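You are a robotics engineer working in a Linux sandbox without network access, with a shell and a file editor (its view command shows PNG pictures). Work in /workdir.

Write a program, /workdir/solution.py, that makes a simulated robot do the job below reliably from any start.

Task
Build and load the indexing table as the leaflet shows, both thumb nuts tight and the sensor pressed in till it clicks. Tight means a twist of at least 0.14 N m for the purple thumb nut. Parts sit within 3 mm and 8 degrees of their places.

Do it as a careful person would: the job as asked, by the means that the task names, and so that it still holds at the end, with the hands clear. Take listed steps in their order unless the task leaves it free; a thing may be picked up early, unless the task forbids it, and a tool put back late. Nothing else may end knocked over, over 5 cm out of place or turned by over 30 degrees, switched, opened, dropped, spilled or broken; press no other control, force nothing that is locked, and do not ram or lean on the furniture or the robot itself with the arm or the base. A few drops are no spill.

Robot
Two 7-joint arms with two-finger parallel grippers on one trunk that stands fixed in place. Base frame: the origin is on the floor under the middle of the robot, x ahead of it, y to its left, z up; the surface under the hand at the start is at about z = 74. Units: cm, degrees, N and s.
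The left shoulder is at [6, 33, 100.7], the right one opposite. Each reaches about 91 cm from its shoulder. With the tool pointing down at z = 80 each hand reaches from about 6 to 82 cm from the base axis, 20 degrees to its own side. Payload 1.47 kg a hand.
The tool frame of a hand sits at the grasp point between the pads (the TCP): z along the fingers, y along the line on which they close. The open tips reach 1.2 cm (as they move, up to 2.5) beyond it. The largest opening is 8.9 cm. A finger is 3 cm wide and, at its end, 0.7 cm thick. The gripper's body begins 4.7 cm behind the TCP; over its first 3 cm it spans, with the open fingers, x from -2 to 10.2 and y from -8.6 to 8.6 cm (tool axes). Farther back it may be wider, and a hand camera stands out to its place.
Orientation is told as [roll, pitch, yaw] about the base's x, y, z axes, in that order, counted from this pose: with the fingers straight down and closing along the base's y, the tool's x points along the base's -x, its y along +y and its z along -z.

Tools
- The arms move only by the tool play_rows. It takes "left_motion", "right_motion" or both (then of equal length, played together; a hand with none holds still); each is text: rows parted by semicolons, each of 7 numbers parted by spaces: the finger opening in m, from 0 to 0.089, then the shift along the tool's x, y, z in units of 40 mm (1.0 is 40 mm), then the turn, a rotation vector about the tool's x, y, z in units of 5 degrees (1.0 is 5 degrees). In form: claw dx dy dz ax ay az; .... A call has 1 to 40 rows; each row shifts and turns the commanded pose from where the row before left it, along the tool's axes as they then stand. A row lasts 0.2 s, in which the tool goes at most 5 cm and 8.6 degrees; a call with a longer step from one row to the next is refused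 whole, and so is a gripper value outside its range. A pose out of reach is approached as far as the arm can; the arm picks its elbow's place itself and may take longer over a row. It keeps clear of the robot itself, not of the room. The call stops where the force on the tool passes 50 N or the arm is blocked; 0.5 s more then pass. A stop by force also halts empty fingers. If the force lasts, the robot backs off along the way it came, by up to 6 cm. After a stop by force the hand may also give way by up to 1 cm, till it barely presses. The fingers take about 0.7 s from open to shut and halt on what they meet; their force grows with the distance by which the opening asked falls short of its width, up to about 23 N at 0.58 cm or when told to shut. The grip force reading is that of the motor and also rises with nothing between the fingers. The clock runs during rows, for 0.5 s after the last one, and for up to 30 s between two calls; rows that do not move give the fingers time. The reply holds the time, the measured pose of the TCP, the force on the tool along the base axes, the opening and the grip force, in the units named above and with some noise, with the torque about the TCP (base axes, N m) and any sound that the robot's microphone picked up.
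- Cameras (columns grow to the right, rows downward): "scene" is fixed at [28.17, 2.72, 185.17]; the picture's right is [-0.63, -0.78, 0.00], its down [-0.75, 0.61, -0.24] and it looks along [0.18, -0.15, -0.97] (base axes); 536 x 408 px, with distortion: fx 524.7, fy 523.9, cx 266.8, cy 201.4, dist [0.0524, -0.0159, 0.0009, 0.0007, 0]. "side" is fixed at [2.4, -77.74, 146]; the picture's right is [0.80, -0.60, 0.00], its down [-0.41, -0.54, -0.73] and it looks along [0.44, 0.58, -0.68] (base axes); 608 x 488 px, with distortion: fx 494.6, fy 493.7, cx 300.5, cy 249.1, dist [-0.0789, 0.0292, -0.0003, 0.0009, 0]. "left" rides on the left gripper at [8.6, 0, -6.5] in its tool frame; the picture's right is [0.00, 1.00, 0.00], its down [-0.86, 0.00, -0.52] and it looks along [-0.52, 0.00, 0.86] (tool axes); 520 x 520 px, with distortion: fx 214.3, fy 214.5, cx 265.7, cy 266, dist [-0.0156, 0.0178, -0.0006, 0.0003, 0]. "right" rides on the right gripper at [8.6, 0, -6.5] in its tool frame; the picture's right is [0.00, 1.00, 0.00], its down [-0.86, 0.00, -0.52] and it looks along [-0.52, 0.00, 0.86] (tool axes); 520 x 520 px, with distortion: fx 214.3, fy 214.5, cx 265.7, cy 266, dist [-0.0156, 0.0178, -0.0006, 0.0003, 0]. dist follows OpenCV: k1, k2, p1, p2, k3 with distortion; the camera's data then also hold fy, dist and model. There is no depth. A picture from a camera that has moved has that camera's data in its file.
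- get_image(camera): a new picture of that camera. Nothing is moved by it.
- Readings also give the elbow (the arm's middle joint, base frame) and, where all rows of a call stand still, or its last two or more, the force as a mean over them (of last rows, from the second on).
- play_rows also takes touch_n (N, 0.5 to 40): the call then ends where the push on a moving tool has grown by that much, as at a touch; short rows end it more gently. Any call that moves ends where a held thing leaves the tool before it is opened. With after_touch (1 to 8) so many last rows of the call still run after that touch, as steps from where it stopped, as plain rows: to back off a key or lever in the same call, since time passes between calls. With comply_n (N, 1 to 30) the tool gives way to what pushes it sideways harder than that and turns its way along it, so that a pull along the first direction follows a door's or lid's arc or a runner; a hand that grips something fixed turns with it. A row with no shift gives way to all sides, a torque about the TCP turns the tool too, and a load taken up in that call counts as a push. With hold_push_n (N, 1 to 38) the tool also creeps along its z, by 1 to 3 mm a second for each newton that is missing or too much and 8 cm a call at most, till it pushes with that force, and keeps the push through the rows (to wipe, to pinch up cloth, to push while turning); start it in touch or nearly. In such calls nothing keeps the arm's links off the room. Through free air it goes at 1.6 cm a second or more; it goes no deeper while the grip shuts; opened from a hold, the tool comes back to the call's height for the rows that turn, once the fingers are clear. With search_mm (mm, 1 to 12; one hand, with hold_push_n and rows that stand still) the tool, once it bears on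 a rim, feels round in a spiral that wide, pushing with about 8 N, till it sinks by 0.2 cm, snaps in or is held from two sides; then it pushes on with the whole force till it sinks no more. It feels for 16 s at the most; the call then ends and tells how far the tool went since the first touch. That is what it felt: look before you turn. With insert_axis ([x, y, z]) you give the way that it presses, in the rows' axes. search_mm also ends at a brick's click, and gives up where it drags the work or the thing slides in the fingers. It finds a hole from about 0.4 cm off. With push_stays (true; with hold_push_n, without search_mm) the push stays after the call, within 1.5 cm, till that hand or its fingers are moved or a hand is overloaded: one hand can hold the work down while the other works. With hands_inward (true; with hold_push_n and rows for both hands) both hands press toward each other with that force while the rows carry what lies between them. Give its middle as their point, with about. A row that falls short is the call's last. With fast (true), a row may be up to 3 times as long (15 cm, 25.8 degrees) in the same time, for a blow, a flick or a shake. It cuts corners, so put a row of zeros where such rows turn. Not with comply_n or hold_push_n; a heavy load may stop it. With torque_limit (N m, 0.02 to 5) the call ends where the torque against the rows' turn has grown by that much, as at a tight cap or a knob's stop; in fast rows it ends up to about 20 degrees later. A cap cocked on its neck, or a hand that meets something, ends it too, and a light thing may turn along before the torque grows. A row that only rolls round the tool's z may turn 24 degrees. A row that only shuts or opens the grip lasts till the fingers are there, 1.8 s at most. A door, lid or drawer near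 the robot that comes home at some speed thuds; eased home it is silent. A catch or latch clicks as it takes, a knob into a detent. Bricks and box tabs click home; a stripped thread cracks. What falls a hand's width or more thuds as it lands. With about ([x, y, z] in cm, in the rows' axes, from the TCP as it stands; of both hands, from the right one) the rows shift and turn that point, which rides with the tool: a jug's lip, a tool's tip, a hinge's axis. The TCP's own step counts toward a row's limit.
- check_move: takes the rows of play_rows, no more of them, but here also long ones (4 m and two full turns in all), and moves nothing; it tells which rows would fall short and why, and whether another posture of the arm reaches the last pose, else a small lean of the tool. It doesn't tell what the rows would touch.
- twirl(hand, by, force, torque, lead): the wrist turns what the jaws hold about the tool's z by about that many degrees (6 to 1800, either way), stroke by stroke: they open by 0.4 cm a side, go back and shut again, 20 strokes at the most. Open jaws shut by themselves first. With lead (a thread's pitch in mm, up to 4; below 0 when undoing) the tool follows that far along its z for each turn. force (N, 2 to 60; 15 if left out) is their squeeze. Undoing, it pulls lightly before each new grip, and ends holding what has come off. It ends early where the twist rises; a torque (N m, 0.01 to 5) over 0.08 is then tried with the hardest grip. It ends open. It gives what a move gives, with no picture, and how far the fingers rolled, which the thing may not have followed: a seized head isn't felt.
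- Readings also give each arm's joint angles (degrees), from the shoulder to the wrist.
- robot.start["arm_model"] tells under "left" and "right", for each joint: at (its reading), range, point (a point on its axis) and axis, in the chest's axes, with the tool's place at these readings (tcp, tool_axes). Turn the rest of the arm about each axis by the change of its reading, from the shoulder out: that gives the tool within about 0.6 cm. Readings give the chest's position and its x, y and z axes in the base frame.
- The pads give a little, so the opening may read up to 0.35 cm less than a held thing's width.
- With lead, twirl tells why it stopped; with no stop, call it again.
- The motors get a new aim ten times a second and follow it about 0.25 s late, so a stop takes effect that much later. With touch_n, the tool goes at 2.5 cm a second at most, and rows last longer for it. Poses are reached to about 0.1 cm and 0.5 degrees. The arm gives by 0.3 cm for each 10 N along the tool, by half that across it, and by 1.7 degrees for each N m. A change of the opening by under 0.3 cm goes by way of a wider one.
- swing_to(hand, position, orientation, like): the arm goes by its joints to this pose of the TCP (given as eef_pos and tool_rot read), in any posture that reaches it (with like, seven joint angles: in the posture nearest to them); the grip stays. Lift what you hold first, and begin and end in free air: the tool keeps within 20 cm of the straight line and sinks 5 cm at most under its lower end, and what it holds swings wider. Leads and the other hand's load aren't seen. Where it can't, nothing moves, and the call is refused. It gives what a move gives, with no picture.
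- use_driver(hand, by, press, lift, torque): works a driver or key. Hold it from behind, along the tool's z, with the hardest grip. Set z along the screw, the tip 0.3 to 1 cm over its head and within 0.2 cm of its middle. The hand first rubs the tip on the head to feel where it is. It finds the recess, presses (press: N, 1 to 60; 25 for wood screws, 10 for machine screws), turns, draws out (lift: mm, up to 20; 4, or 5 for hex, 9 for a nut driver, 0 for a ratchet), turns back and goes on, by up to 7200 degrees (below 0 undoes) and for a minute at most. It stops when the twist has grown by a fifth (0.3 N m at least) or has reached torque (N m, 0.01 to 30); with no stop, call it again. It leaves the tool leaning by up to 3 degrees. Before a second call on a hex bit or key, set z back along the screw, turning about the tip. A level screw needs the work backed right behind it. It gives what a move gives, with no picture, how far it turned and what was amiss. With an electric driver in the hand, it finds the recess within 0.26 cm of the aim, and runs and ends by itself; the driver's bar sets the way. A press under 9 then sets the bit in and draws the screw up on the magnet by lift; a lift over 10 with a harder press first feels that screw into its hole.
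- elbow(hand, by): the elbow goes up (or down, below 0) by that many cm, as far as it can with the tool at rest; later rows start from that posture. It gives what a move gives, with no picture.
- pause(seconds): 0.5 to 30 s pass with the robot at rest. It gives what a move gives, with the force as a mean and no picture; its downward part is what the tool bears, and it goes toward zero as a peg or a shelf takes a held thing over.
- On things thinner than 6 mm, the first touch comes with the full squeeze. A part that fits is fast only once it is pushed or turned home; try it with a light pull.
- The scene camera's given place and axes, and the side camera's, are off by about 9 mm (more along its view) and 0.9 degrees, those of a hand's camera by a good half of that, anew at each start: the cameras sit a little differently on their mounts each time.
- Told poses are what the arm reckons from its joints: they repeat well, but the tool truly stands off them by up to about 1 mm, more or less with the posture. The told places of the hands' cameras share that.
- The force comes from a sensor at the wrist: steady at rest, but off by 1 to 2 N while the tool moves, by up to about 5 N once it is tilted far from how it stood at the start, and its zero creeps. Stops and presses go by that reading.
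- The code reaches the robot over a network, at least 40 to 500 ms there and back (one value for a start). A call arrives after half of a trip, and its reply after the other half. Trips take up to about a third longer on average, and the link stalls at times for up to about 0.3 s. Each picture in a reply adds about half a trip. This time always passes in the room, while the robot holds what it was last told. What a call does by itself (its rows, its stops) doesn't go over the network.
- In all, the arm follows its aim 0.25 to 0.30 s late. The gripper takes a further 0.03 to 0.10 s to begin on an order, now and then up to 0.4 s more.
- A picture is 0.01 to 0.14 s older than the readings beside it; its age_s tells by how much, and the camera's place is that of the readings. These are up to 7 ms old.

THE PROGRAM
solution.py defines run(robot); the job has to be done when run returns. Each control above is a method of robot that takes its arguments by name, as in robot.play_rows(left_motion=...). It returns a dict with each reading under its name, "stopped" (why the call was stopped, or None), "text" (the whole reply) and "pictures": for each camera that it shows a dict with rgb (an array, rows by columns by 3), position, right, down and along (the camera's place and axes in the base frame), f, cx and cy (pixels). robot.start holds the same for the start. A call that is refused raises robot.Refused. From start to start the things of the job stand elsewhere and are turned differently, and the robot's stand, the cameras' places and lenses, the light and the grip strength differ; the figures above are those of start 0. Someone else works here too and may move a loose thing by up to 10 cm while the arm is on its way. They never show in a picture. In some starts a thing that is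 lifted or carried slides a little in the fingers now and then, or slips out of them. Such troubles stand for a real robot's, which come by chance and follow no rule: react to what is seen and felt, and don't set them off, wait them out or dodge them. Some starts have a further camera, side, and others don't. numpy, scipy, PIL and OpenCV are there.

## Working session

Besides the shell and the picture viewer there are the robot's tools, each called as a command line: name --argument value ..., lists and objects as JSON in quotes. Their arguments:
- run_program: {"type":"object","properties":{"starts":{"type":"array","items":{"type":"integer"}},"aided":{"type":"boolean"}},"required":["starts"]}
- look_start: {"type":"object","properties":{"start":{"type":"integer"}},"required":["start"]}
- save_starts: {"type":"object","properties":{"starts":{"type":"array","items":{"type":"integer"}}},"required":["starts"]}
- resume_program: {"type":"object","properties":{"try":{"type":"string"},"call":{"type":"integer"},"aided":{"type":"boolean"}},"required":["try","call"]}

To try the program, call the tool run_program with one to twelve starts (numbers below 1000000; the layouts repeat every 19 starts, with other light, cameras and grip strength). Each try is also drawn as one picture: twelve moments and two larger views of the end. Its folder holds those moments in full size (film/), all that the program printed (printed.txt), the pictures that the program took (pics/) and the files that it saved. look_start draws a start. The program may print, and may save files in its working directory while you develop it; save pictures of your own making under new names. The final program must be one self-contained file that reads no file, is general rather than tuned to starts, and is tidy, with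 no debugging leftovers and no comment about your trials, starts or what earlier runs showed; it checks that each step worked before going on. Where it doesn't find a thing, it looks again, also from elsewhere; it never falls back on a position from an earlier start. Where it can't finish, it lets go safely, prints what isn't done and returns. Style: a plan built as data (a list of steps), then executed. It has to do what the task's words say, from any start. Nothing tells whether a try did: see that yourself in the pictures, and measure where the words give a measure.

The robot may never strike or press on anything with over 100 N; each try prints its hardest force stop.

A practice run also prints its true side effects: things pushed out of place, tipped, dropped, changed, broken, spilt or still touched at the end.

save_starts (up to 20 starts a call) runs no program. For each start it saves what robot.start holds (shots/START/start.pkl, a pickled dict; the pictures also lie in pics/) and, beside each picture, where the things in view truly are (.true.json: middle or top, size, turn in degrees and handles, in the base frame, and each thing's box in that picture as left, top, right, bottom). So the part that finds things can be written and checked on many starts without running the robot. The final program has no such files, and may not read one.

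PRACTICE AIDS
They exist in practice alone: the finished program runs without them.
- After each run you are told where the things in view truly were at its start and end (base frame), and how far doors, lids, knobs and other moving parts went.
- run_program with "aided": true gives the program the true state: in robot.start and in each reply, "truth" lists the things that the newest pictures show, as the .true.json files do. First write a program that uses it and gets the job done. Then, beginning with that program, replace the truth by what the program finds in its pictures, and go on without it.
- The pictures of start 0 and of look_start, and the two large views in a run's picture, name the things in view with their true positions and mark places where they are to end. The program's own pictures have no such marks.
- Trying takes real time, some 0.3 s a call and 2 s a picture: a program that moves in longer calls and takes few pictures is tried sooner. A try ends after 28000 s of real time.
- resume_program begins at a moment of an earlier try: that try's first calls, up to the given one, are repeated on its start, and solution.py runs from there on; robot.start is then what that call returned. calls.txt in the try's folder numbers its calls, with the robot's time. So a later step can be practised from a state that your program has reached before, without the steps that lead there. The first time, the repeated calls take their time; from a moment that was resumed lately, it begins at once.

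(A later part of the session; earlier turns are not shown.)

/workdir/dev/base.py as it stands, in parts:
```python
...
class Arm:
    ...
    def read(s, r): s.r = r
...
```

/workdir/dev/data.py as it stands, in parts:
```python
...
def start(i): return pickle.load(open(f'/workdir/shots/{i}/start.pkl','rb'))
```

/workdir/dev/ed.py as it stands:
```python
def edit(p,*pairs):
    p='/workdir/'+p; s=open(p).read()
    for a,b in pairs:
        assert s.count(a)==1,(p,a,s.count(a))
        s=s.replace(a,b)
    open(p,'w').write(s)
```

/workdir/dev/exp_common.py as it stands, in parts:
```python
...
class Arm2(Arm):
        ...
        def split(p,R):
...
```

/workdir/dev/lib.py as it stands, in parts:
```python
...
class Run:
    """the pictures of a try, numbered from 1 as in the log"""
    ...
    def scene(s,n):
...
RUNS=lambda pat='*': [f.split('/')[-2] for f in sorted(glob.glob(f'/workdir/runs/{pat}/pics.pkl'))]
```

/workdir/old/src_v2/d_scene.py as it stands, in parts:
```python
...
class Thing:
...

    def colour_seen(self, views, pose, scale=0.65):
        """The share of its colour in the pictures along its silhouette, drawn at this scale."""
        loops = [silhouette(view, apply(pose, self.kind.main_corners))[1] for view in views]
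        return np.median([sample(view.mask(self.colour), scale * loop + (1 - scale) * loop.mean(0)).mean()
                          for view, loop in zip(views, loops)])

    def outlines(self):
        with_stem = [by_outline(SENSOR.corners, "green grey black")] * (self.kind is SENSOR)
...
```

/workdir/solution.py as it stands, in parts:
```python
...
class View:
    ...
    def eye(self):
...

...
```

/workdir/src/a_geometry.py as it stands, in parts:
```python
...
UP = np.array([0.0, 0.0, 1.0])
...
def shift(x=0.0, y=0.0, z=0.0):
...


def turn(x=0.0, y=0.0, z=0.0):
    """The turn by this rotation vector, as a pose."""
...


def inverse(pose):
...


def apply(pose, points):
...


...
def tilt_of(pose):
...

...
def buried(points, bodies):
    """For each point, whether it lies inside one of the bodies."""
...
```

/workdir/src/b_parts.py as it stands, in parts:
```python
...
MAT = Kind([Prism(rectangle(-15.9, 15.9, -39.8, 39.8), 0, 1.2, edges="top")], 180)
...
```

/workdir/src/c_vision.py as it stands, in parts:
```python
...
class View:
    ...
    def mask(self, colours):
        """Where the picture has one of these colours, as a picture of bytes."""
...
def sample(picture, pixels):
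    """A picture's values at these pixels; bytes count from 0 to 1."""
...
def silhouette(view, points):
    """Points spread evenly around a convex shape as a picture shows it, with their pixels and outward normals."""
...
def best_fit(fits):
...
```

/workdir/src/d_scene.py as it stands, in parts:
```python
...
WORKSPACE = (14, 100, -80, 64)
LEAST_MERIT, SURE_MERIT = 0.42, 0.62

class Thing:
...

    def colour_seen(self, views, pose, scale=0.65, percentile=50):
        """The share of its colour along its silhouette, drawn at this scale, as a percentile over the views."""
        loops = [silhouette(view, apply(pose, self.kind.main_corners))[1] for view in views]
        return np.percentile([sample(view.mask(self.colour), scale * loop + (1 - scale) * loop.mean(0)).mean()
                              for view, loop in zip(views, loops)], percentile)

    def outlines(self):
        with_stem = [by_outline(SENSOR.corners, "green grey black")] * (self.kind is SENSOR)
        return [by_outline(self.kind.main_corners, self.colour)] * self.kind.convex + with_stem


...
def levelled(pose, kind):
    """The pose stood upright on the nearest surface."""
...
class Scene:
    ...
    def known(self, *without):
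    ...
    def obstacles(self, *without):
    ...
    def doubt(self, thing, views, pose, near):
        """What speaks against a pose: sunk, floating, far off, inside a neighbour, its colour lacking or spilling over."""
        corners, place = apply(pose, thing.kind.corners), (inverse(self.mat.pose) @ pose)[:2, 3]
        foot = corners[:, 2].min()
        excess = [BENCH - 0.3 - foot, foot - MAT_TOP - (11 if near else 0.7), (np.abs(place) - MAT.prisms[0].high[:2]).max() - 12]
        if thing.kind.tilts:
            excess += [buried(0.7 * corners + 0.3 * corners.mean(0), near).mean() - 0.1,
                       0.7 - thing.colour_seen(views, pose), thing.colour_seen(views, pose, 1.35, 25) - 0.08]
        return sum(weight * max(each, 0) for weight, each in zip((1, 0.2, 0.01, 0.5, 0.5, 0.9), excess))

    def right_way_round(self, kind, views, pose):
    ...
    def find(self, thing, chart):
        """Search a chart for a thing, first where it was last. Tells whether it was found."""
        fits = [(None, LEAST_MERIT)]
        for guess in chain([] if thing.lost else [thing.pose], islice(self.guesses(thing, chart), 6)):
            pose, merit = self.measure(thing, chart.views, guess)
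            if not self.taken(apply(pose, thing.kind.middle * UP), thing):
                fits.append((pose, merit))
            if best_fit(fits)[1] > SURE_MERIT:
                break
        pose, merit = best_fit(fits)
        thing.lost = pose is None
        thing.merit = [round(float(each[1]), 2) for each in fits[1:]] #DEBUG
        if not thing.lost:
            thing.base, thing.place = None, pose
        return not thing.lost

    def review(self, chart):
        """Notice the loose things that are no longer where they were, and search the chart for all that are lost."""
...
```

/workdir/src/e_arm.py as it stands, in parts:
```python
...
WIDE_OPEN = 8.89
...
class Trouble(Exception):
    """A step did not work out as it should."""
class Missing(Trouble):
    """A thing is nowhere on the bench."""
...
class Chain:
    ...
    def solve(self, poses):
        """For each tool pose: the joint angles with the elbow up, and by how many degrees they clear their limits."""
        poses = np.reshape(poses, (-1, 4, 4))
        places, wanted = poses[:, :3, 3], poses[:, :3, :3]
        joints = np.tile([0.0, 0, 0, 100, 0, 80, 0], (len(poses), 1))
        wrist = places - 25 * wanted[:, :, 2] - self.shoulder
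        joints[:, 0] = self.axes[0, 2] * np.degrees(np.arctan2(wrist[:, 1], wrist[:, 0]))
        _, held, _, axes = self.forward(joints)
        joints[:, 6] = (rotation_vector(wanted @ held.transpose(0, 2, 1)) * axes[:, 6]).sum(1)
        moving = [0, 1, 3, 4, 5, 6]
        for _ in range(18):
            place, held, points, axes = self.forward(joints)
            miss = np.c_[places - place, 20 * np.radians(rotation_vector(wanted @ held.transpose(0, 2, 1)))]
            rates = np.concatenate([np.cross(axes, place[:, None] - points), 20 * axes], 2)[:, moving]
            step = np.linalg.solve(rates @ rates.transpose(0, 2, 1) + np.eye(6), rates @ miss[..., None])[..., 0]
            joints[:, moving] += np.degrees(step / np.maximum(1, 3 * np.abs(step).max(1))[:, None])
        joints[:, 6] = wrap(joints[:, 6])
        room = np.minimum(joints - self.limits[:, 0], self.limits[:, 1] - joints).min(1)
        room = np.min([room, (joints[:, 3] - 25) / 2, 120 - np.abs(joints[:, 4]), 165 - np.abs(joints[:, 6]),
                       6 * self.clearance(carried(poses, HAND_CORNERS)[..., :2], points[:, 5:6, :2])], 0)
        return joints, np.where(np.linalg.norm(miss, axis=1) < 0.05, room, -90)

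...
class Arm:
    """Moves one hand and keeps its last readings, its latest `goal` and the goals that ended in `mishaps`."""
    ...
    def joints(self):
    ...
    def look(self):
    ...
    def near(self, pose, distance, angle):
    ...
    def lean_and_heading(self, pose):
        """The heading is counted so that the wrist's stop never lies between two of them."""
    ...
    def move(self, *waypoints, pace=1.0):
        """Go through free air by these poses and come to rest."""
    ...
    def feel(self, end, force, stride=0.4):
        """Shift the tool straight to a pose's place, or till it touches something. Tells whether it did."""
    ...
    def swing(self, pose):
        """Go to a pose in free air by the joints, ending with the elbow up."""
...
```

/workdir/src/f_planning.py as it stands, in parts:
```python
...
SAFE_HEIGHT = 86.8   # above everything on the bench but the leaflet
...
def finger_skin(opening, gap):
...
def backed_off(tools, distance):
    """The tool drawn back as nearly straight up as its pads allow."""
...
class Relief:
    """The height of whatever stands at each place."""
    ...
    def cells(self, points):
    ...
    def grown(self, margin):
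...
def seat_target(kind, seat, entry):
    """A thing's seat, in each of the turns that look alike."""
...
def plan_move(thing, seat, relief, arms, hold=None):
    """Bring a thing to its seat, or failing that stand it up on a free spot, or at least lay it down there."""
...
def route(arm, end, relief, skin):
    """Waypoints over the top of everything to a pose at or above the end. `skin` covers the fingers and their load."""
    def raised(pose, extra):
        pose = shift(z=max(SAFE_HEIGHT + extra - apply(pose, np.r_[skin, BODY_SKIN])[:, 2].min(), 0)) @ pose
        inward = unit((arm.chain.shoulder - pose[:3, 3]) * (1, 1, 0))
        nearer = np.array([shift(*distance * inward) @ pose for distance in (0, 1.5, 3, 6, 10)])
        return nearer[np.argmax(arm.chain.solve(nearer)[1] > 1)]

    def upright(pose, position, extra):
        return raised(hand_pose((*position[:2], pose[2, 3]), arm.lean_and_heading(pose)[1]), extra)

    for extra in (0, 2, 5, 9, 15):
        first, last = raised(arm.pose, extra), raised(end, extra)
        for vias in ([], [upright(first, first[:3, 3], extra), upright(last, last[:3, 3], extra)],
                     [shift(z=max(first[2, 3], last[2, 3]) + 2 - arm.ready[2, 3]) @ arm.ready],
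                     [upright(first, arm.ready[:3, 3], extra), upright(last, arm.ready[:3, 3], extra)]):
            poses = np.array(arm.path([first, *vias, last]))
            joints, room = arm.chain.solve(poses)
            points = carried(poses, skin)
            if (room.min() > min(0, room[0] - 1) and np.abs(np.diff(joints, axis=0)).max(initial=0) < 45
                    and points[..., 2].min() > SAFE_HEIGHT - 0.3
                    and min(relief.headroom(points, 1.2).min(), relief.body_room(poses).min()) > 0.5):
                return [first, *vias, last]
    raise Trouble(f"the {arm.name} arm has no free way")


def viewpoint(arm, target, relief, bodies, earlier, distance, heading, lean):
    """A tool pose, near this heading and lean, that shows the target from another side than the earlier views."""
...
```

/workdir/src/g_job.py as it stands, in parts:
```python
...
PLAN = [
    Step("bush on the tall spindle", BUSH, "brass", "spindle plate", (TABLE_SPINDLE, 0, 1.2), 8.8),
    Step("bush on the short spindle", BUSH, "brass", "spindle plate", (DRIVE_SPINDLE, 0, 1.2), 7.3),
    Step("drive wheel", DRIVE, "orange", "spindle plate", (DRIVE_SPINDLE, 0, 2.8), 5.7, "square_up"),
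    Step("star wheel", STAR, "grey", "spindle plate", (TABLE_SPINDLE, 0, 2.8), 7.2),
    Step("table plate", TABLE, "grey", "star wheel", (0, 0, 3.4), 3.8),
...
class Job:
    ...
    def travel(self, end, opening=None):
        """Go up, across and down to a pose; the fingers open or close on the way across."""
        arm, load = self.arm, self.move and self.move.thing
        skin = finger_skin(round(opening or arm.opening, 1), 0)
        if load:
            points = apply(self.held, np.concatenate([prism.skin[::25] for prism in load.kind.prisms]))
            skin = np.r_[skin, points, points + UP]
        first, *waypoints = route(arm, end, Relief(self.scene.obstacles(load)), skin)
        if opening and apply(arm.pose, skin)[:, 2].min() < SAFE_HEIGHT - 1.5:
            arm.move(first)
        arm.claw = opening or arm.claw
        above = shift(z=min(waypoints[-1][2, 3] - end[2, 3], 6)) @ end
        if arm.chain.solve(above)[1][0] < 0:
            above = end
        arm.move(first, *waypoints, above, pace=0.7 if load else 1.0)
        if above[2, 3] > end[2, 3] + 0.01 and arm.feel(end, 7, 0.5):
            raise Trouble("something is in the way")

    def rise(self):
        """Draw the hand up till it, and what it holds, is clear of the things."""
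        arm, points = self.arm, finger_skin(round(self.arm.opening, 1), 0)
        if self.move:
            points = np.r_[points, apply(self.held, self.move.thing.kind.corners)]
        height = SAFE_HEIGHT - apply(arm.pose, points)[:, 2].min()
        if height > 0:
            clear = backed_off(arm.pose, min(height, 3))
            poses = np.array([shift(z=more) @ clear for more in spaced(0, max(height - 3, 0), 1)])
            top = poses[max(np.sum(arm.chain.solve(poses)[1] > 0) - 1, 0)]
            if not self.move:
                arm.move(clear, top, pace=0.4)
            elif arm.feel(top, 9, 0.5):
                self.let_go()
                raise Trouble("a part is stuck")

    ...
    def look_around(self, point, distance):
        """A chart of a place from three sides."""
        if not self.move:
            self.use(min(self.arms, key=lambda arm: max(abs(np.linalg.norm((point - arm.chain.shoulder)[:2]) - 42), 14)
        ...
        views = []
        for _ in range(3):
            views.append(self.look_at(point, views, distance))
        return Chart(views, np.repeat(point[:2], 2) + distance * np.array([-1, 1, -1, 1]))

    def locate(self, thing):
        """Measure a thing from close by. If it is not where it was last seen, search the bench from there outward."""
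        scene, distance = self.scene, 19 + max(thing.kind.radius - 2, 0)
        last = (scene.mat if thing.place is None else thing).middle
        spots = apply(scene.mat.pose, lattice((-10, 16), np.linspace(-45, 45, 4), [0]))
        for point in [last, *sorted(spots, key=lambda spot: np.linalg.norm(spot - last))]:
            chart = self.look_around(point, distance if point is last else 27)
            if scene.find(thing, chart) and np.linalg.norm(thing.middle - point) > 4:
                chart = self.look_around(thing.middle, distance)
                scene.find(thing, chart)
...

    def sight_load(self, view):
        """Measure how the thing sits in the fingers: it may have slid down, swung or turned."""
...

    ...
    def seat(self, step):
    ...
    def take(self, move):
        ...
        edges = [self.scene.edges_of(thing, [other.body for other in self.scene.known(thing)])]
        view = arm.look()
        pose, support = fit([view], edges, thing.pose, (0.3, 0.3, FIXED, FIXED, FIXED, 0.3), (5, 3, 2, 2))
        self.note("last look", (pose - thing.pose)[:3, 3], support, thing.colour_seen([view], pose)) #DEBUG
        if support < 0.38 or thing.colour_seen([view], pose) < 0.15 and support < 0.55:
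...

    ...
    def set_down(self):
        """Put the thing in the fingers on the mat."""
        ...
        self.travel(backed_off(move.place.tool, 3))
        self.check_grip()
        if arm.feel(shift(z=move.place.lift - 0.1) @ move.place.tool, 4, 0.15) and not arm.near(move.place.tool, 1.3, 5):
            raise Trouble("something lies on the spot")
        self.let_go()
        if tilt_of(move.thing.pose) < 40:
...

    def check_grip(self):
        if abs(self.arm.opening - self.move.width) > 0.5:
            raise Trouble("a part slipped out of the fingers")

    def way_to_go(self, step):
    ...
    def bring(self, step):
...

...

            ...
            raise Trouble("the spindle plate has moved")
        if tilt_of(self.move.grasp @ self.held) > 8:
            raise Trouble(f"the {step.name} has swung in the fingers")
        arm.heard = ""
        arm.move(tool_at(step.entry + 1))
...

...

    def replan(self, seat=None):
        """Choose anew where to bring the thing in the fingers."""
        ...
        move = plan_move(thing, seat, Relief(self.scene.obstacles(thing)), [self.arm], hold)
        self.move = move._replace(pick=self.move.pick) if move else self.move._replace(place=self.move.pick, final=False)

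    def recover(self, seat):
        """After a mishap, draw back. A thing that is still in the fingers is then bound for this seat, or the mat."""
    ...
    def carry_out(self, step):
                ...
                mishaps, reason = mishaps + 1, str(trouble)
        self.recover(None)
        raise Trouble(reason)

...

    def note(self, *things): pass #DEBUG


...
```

```bash
cd /workdir/dev && cat > e1.py <<'E'
from ed import edit
s=open('../src/d_scene.py').read()
def between(a,b): return s[s.index(a):s.index(b)]
edit('src/d_scene.py',
('LEAST_MERIT, SURE_MERIT = 0.42, 0.62','LEAST_MERIT, FAIR_MERIT, SURE_MERIT = 0.42, 0.52, 0.62'),
('''            excess += [buried(0.7 * corners + 0.3 * corners.mean(0), near).mean() - 0.1,
                       0.7 - thing.colour_seen(views, pose), thing.colour_seen(views, pose, 1.35, 25) - 0.08]
        return sum(weight * max(each, 0) for weight, each in zip((1, 0.2, 0.01, 0.5, 0.5, 0.9), excess))
''','''            dark_behind = thing.colour == "black" and place[0] < MAT.prisms[0].low[0] + 6   # beyond the bench's edge
            excess += [min(buried(0.7 * corners + 0.3 * corners.mean(0), near).mean(), 0.3),
                       0.7 - thing.colour_seen(views, pose),
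                       thing.colour_seen(views, pose, 1.35) - (0.45 if dark_behind else 0.08)]
        return sum(weight * max(each, 0) for weight, each in zip((1, 0.2, 0.01, 1, 0.5, 0.9), excess))
'''),
(between('    def colour_seen','    def outlines'),'''    def colour_seen(self, views, pose, scale=0.65):
        """The share of its colour in the pictures along its silhouette, drawn at this scale."""
        loops = [silhouette(view, apply(pose, self.kind.main_corners))[1] for view in views]
        return np.median([sample(view.mask(self.colour), scale * loop + (1 - scale) * loop.mean(0)).mean()
                          for view, loop in zip(views, loops)])

'''),
('first where it was last. Tells whether it was found."""','first where it was last. Gives the merit of the find, or 0."""'),
('''        return not thing.lost
''','''        return 0.0 if thing.lost else merit
'''))
edit('src/e_arm.py',
('''(joints[:, 3] - 25) / 2, 120 - np.abs(joints[:, 4]), 165 - np.abs(joints[:, 6]),
''','''(joints[:, 3] - 25) / 2, 120 - np.abs(joints[:, 4]), joints[:, 5] + 10, 165 - np.abs(joints[:, 6]),
'''))
edit('src/f_planning.py',
('np.abs(np.diff(joints, axis=0)).max(initial=0) < 45','np.abs(np.diff(joints, axis=0)).max(initial=0) < 90'))
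s=open('../src/g_job.py').read()
edit('src/g_job.py',
('''        first, *waypoints = route(arm, end, Relief(self.scene.obstacles(load)), skin)
''','''        relief = Relief(self.scene.obstacles(load))
        try:
            first, *waypoints = route(arm, end, relief, skin)
        except Trouble:
            self.rise(SAFE_HEIGHT + 6)
            arm.swing(arm.ready)
            first, *waypoints = route(arm, end, relief, skin)
'''),
('def rise(self):','def rise(self, level=SAFE_HEIGHT):'),
('height = SAFE_HEIGHT - apply','height = level - apply'),
(between('        for point in [last, *sorted','    def sight_load'),'''        finds = []
        for point in [last, *sorted(spots, key=lambda spot: np.linalg.norm(spot - last))]:
            chart = self.look_around(point, distance if point is last else 27)
            merit = scene.find(thing, chart)
            if merit and np.linalg.norm(thing.middle - point) > 4:
                chart = self.look_around(thing.middle, distance)
                merit = scene.find(thing, chart)
            finds += [(thing.pose, merit)] if merit else []
            if merit > FAIR_MERIT:
                break
        if not finds:
            raise Missing(f"the {thing.name} was not found")
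        thing.place, thing.lost = best_fit(finds)[0], False
        scene.review(chart)

'''),
('''        self.check_grip()
        if arm.feel(shift(z=move.place.lift - 0.1) @ move.place.tool, 4, 0.15) and not arm.near(move.place.tool, 1.3, 5):
''','''        self.check_load(arm.look())
        tool = move.place.tool @ inverse(self.held @ move.grasp)
        arm.move(backed_off(tool, 2))
        if arm.feel(shift(z=move.place.lift - 0.1) @ tool, 4, 0.15) and not arm.near(tool, 1.3, 5):
'''),
('''    def check_grip(self):
        if abs(self.arm.opening - self.move.width) > 0.5:
            raise Trouble("a part slipped out of the fingers")
''','''    def check_load(self, view):
        if abs(self.arm.opening - self.move.width) > 0.5:
            raise Trouble("a part slipped out of the fingers")
        self.sight_load(view)
        if tilt_of(self.move.grasp @ self.held) > 8:
            raise Trouble("a part has swung in the fingers")
'''),
('''        self.check_grip()
        view = arm.look()
        self.sight_load(view)
''','''        view = arm.look()
        self.check_load(view)
'''),
('''        if tilt_of(self.move.grasp @ self.held) > 8:
            raise Trouble(f"the {step.name} has swung in the fingers")
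''',''),
('''        self.move = move._replace(pick=self.move.pick) if move else self.move._replace(place=self.move.pick, final=False)
''','''        back = self.move._replace(grasp=inverse(self.held), place=self.move.pick, final=False)
        self.move = move._replace(pick=self.move.pick) if move else back
'''),
('''        self.recover(None)
        raise Trouble(reason)''','''        raise Trouble(reason)'''),
(between('''        try:
            if self.move:
                self.replan()''','    def note('),'''        for _ in range(3):
            try:
                self.recover(None)
                if self.move:
                    self.set_down()
                self.travel(self.arm.ready, WIDE_OPEN)
                self.arm.swing(self.arm.parked)
                return
            except Trouble as trouble:
                print(f"The {self.arm.name} hand was held up while withdrawing: {trouble}.")

'''),
('def replan(self, seat=None):','def replan(self, seat):'))
E
python e1.py
cat > p1.py <<'E'
# planning stress test: things lying anywhere
from lib import *
import data
class R: pass
Arm.pose=property(lambda s:getattr(s,'_p',np.eye(4)))
rng=np.random.default_rng(int(sys.argv[1])); names=[n for n in RUNS('01[89]*') if n[-2:] not in('27','28','34')]; T0=time.time(); count=0; moves=[]
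while time.time()-T0<float(sys.argv[2]):
    name=rng.choice(names); r=Run(name); step=PLAN[rng.choice([0,1,5,6,7,10,11,13,14,14,14])]
    n=[i for i,m in enumerate(r.meta) if m['step']==step.name and m['tag']=='take'][0]+1
    rb=R(); rb.start=data.start(int(name[-2:])%19); job=Job(rb); job.scene=sc=r.scene(n); th=sc.things[step.name]; k=th.kind
    rel=Relief(sc.obstacles(th)); a,b=th.middle,job.seat(step)[:3,3]
    for _ in range(200):
        c=a+rng.random()*(b-a)+rng.normal(0,6,3); att=turn(z=rng.uniform(0,360))@turn(y=rng.choice([90,90,180] if 180 in k.tilts else [90]))@turn(z=rng.choice([0,90,180,270]))@shift(z=-k.middle)
        pts=apply(shift(c[0],c[1],0)@att,np.concatenate([p.skin[::7] for p in k.prisms])); h=rel.grown(0.15)[rel.cells(pts)]
        if np.ptp(h)<.1 and h.max()<77 and apply(inverse(sc.mat.pose),c)[0]>-15: break
    th.place=shift(c[0],c[1],h.max()-pts[:,2].min())@att; start=th.pose; log=[]; bad=None
    for arm in job.arms: arm._p=arm.ready
    for it in range(5):
        m=plan_move(th,seat_target(k,job.seat(step),step.entry),rel,sorted(job.arms,key=lambda a:a is not job.arm))
        if not m: bad='NO MOVE'; break
        job.arm=arm=m.arm; log.append(f"{arm.name[0]}{m.cost:.0f}/{180-tilt_of(m.pick.tool):.0f}>{180-tilt_of(m.place.tool):.0f}")
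        load=apply(inverse(m.grasp),k.corners); fs=finger_skin(round(m.width+1.8,1),0)
        try:
            for leg,e,skin in (('view',viewpoint(arm,th.middle,rel,[],[],19,arm.lean_and_heading(arm.pose)[1],0),fs),('pick',m.pick.tool,fs),('place',m.place.tool,np.r_[fs,load]),('back',None,fs)):
                if e is None: route(arm,arm.ready,rel,skin)
                else: route(arm,e if leg=='view' else backed_off(e,4),rel,skin); arm._p=e
        except Trouble as e: bad=f'{leg}: {e}'; break
        if m.final: break
        th.place=m.place.tool@inverse(m.grasp)
        if tilt_of(th.pose)<40: th.place=levelled(th.pose,k)
    else: bad='ENDLESS'
    count+=1; moves.append(it+1)
    if bad:
        mid=apply(start,k.middle*UP); o=min(sc.known(th),key=lambda o:np.linalg.norm(o.middle-mid))
        print(name[-2:],step.name,mid,'tilt',round(tilt_of(start)),'on plate',apply(inverse(sc.plate.pose),mid)[:2],'leaflet',apply(inverse(sc.leaflet.pose),mid)[1:],o.name,round(np.linalg.norm(o.middle-mid),1),log,bad,flush=True)
print(count,np.bincount(moves))
E
export OMP_NUM_THREADS=1 OPENBLAS_NUM_THREADS=1; (timeout 570 python p1.py 0 500 > /tmp/o0 2>&1 & timeout 570 python p1.py 1 500 > /tmp/o1 2>&1; wait; cat /tmp/o0 /tmp/o1)
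```

```text
48 nut on the short spindle [ 58.85 -10.4   77.65] tilt 90 on plate [3.09 6.04] leaflet [-8.09 12.65] cup by the sensor 5.9 [] NO MOVE
35 nut on the short spindle [62.77  1.61 74.54] tilt 180 on plate [-20.92  14.87] leaflet [21.31  3.49] bush on the tall spindle 23.9 [] NO MOVE
32 nut on the tall spindle [53.63  9.5  76.94] tilt 180 on plate [-11.89   5.48] leaflet [22.24 11.47] bush on the tall spindle 11.0 [] NO MOVE
44 nut on the short spindle [ 57.08 -26.33  74.54] tilt 180 on plate [10.3  14.51] leaflet [-12.09   4.91] bush on the short spindle 15.3 [] NO MOVE
49 nut on the tall spindle [36.11  4.62 76.94] tilt 180 on plate [-9.63 -6.13] leaflet [11.62 26.25] nut on the short spindle 5.5 [] NO MOVE
55 bush on the tall spindle [46.87  2.22 77.5 ] tilt 90 on plate [-0.73  0.05] leaflet [ 4.78 19.77] spindle plate 1.9 [] NO MOVE
21 bush on the short spindle [ 47.88 -17.13  77.5 ] tilt 90 on plate [0.89 0.66] leaflet [-6.56 18.19] spindle plate 2.0 [] NO MOVE
35 nut on the short spindle [62.38 -1.13 74.54] tilt 180 on plate [-18.18  14.51] leaflet [18.58  3.86] bush on the tall spindle 21.6 [] NO MOVE
49 red slug [46.55  4.77 77.89] tilt 90 on plate [-9.59  4.3 ] leaflet [11.33 17.48] cup by the sensor 7.0 [] NO MOVE
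36 bush on the tall spindle [47.45 -0.93 77.5 ] tilt 90 on plate [2.37 0.71] leaflet [ 1.65 19.41] spindle plate 3.0 [] NO MOVE
52 sensor [67.61 -8.92 75.05] tilt 90 on plate [-4.14 15.57] leaflet [-2.35  2.42] cup at the back 13.7 [] NO MOVE
49 nut on the short spindle [ 36.09 -11.42  77.65] tilt 90 on plate [ 6.41 -6.43] leaflet [-4.41 27.2 ] cup at the back 6.2 [] NO MOVE
37 nut on the short spindle [57.14 -0.99 77.65] tilt 90 on plate [10.25  5.41] leaflet [ 6.67 16.76] bush on the short spindle 6.8 [] NO MOVE
21 nut on the short spindle [ 36.58 -27.53  75.74] tilt 180 on plate [ 11.27 -10.73] leaflet [-16.78  27.49] bush on the short spindle 12.0 [] NO MOVE
53 nut on the short spindle [57.76  5.31 75.25] tilt 90 on plate [-10.89  15.32] leaflet [1.46 1.89] sensor 9.1 [] NO MOVE
36 bush on the tall spindle [44.95  3.53 77.5 ] tilt 90 on plate [-2.09 -1.78] leaflet [ 6.33 21.22] spindle plate 3.2 [] NO MOVE
23 nut on the tall spindle [41.26  2.34 76.94] tilt 180 on plate [-8.83 -5.95] leaflet [ 0.85 25.2 ] bush on the tall spindle 8.8 [] NO MOVE
44 nut on the short spindle [48.56 -8.81 76.94] tilt 180 on plate [-7.29  6.12] leaflet [ 4.71 14.75] bush on the tall spindle 7.8 [] NO MOVE
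85 [ 0 23 34 28]
48 sensor [ 77.22 -30.27  75.47] tilt 90 on plate [23.03 24.34] leaflet [-26.6  -5.8] bush on the short spindle 29.7 [] NO MOVE
21 sensor [ 60.59 -35.49  75.47] tilt 90 on plate [19.35 13.19] leaflet [-25.12   6.28] bush on the short spindle 18.8 [] NO MOVE
23 nut on the tall spindle [51.13  3.02 76.94] tilt 180 on plate [-9.45  3.92] leaflet [ 2.5  16.59] bush on the tall spindle 8.1 [] NO MOVE
43 cup by the sensor [ 46.35 -11.73  78.25] tilt 90 on plate [-11.3    4.11] leaflet [-21.27  15.98] sensor 8.4 [] NO MOVE
21 nut on the short spindle [ 52.77 -27.4   76.94] tilt 180 on plate [11.22  5.46] leaflet [-16.91  13.76] cup by the drive wheel 6.4 [] NO MOVE
44 bush on the tall spindle [ 44.4  -13.01  77.5 ] tilt 90 on plate [-3.11  1.94] leaflet [ 0.19 18.38] spindle plate 4.0 [] NO MOVE
33 nut on the short spindle [ 58.7  -15.41  77.65] tilt 90 on plate [2.18 6.4 ] leaflet [-8.41 11.97] spindle plate 7.0 [] NO MOVE
33 nut on the short spindle [ 58.36 -16.85  77.65] tilt 90 on plate [3.62 6.04] leaflet [-9.83 12.34] bush on the short spindle 6.5 [] NO MOVE
79 [ 0 14 46 19]
```

```bash
cd /workdir/dev && cat > slips.py <<'E'
import glob,re,sys
for f in sorted(glob.glob(f'/workdir/runs/{sys.argv[1]}/log.txt')):
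    L=open(f).read().splitlines(); step=None; last=None
    for i,l in enumerate(L):
        m=re.search(r'===== (.*) \d+$',l)
        if m: step=m[1]
        if step and f'find {step} ' in l: last=l
        if 'TROUBLE' in l and ('slipped' in l or 'swung' in l):
            nxt=next((x for x in L[i:] if f'find {step} ' in x and 'NO' not in x),'')
            g=[x for x in L[:i] if 'gripped' in x][-1]; t=lambda x:int(x[1:].split()[0])
            cut=lambda x:' '.join(x.split('] [')[-1].split()[:-2])
            print(f[14:25],step,'|',l.split('TROUBLE')[1][:22],'after',t(l)-t(g),'s |',cut(last),'->',cut(nxt),'|',L[i-1].split('] ',1)[1][:24])
E
python slips.py '01[5789]*'
```

```text
017_start20 black slug |  a part slipped out of after 5 s | 34.05 -54.43 75.2 ] 0.0 -> 38.81 -59.93 75.2 ] 0.0 | gripped 2.92 [ 0.02 -0.0
017_start31 bush on the short spindle |  a part slipped out of after 9 s | 36.82 -8.09 76. ] 0.0 -> 42.14 -12.71 77.2 ] 0.0 | gripped 2.2 [-0.09  0.05
017_start31 star wheel |  a part slipped out of after 3 s | 36.81 26.01 76.3 ] 0.0 -> 36.61 26.11 76.3 ] 0.0 | gripped 3.16 [-0.02  0.0
017_start31 red slug |  a part slipped out of after 7 s | 40.86 -54.19 75.2 ] 0.0 -> 42.35 -44.08 76.4 ] 0.0 | gripped 3.0 [-0.04  0.02
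018_start27 cup at the back |  a part slipped out of after 3 s | 47.46 -43.27 76.1 ] 0.0 -> 47.52 -43.2 76.1 ] 0.0 | gripped 3.71 [-0.06  0.0
018_start48 bush on the tall spindle |  a part slipped out of after 10 s | 43.02 8.24 76. ] 0.0 -> 49.81 0.02 77.2 ] 0.0 | gripped 2.16 [-0.05  0.1
018_start48 cup by the drive wheel |  a part slipped out of after 4 s | 54.18 -26.37 76.1 ] 0.0 -> 54.22 -26.37 76.1 ] 0.0 | gripped 3.68 [ 0.02  0.0
018_start48 red slug |  a part slipped out of after 11 s | 35.69 -49.62 75.2 ] 0.0 -> 40.9 -34.4 76.4] 0.0 | gripped 2.93 [ 0.03  0.0
019_start37 sensor |  the sensor has swung  after 15 s | 32.88 -37.39 83. ] 0.0 -> 30.97 14.01 76.28] 90.14 |   table plate -0.63 0.5
019_start46 table plate |  a part slipped out of after 7 s | 65.41 -38.25 75.54] 9.58 -> 65.35 -38.13 75.55] 9.58 | gripped 3.08 [-0.03  0.0
019_start46 cup by the drive wheel |  a part slipped out of after 9 s | 46.27 -24.98 76.19] 0.55 -> 46.27 -24.94 76.1 ] 0.0 | gripped 3.67 [ 0.    0.0
019_start46 red slug |  a part slipped out of after 4 s | 34.75 -31.56 76.4 ] 0.0 -> 34.66 -31.54 76.4 ] 0.0 | gripped 2.95 [-0.01  0.0
019_start52 table plate |  a part slipped out of after 7 s | 64.79 -45.03 75.55] 11.44 -> 64.64 -45.17 75.55] 11.64 | gripped 3.2 [-0.06  0.05
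019_start53 bush on the short spindle |  a part slipped out of after 4 s | 36.91 18.09 76. ] 0.0 -> 39.03 17.04 76.29] 89.74 | gripped 2.16 [-0.09 -0.1
```

```bash
cd /workdir; cat build.sh; wc -l src/*.py dev/debug.py; ls runs | tail -20
```

```text
#!/bin/sh
# build.sh dev | final
cd /workdir
if [ "$1" = final ]; then cat src/*.py | grep -v '#DEBUG' > solution.py; else cat src/*.py dev/debug.py $2 > solution.py; fi
wc -l solution.py
  199 src/a_geometry.py
   90 src/b_parts.py
  308 src/c_vision.py
  250 src/d_scene.py
  189 src/e_arm.py
  245 src/f_planning.py
  496 src/g_job.py
   39 dev/debug.py
 1816 total
017_start31
017_start38
018_start23
018_start27
018_start33
018_start34
018_start35
018_start36
018_start43
018_start48
018_start49
019_start21
019_start28
019_start32
019_start37
019_start44
019_start46
019_start52
019_start53
019_start55
```

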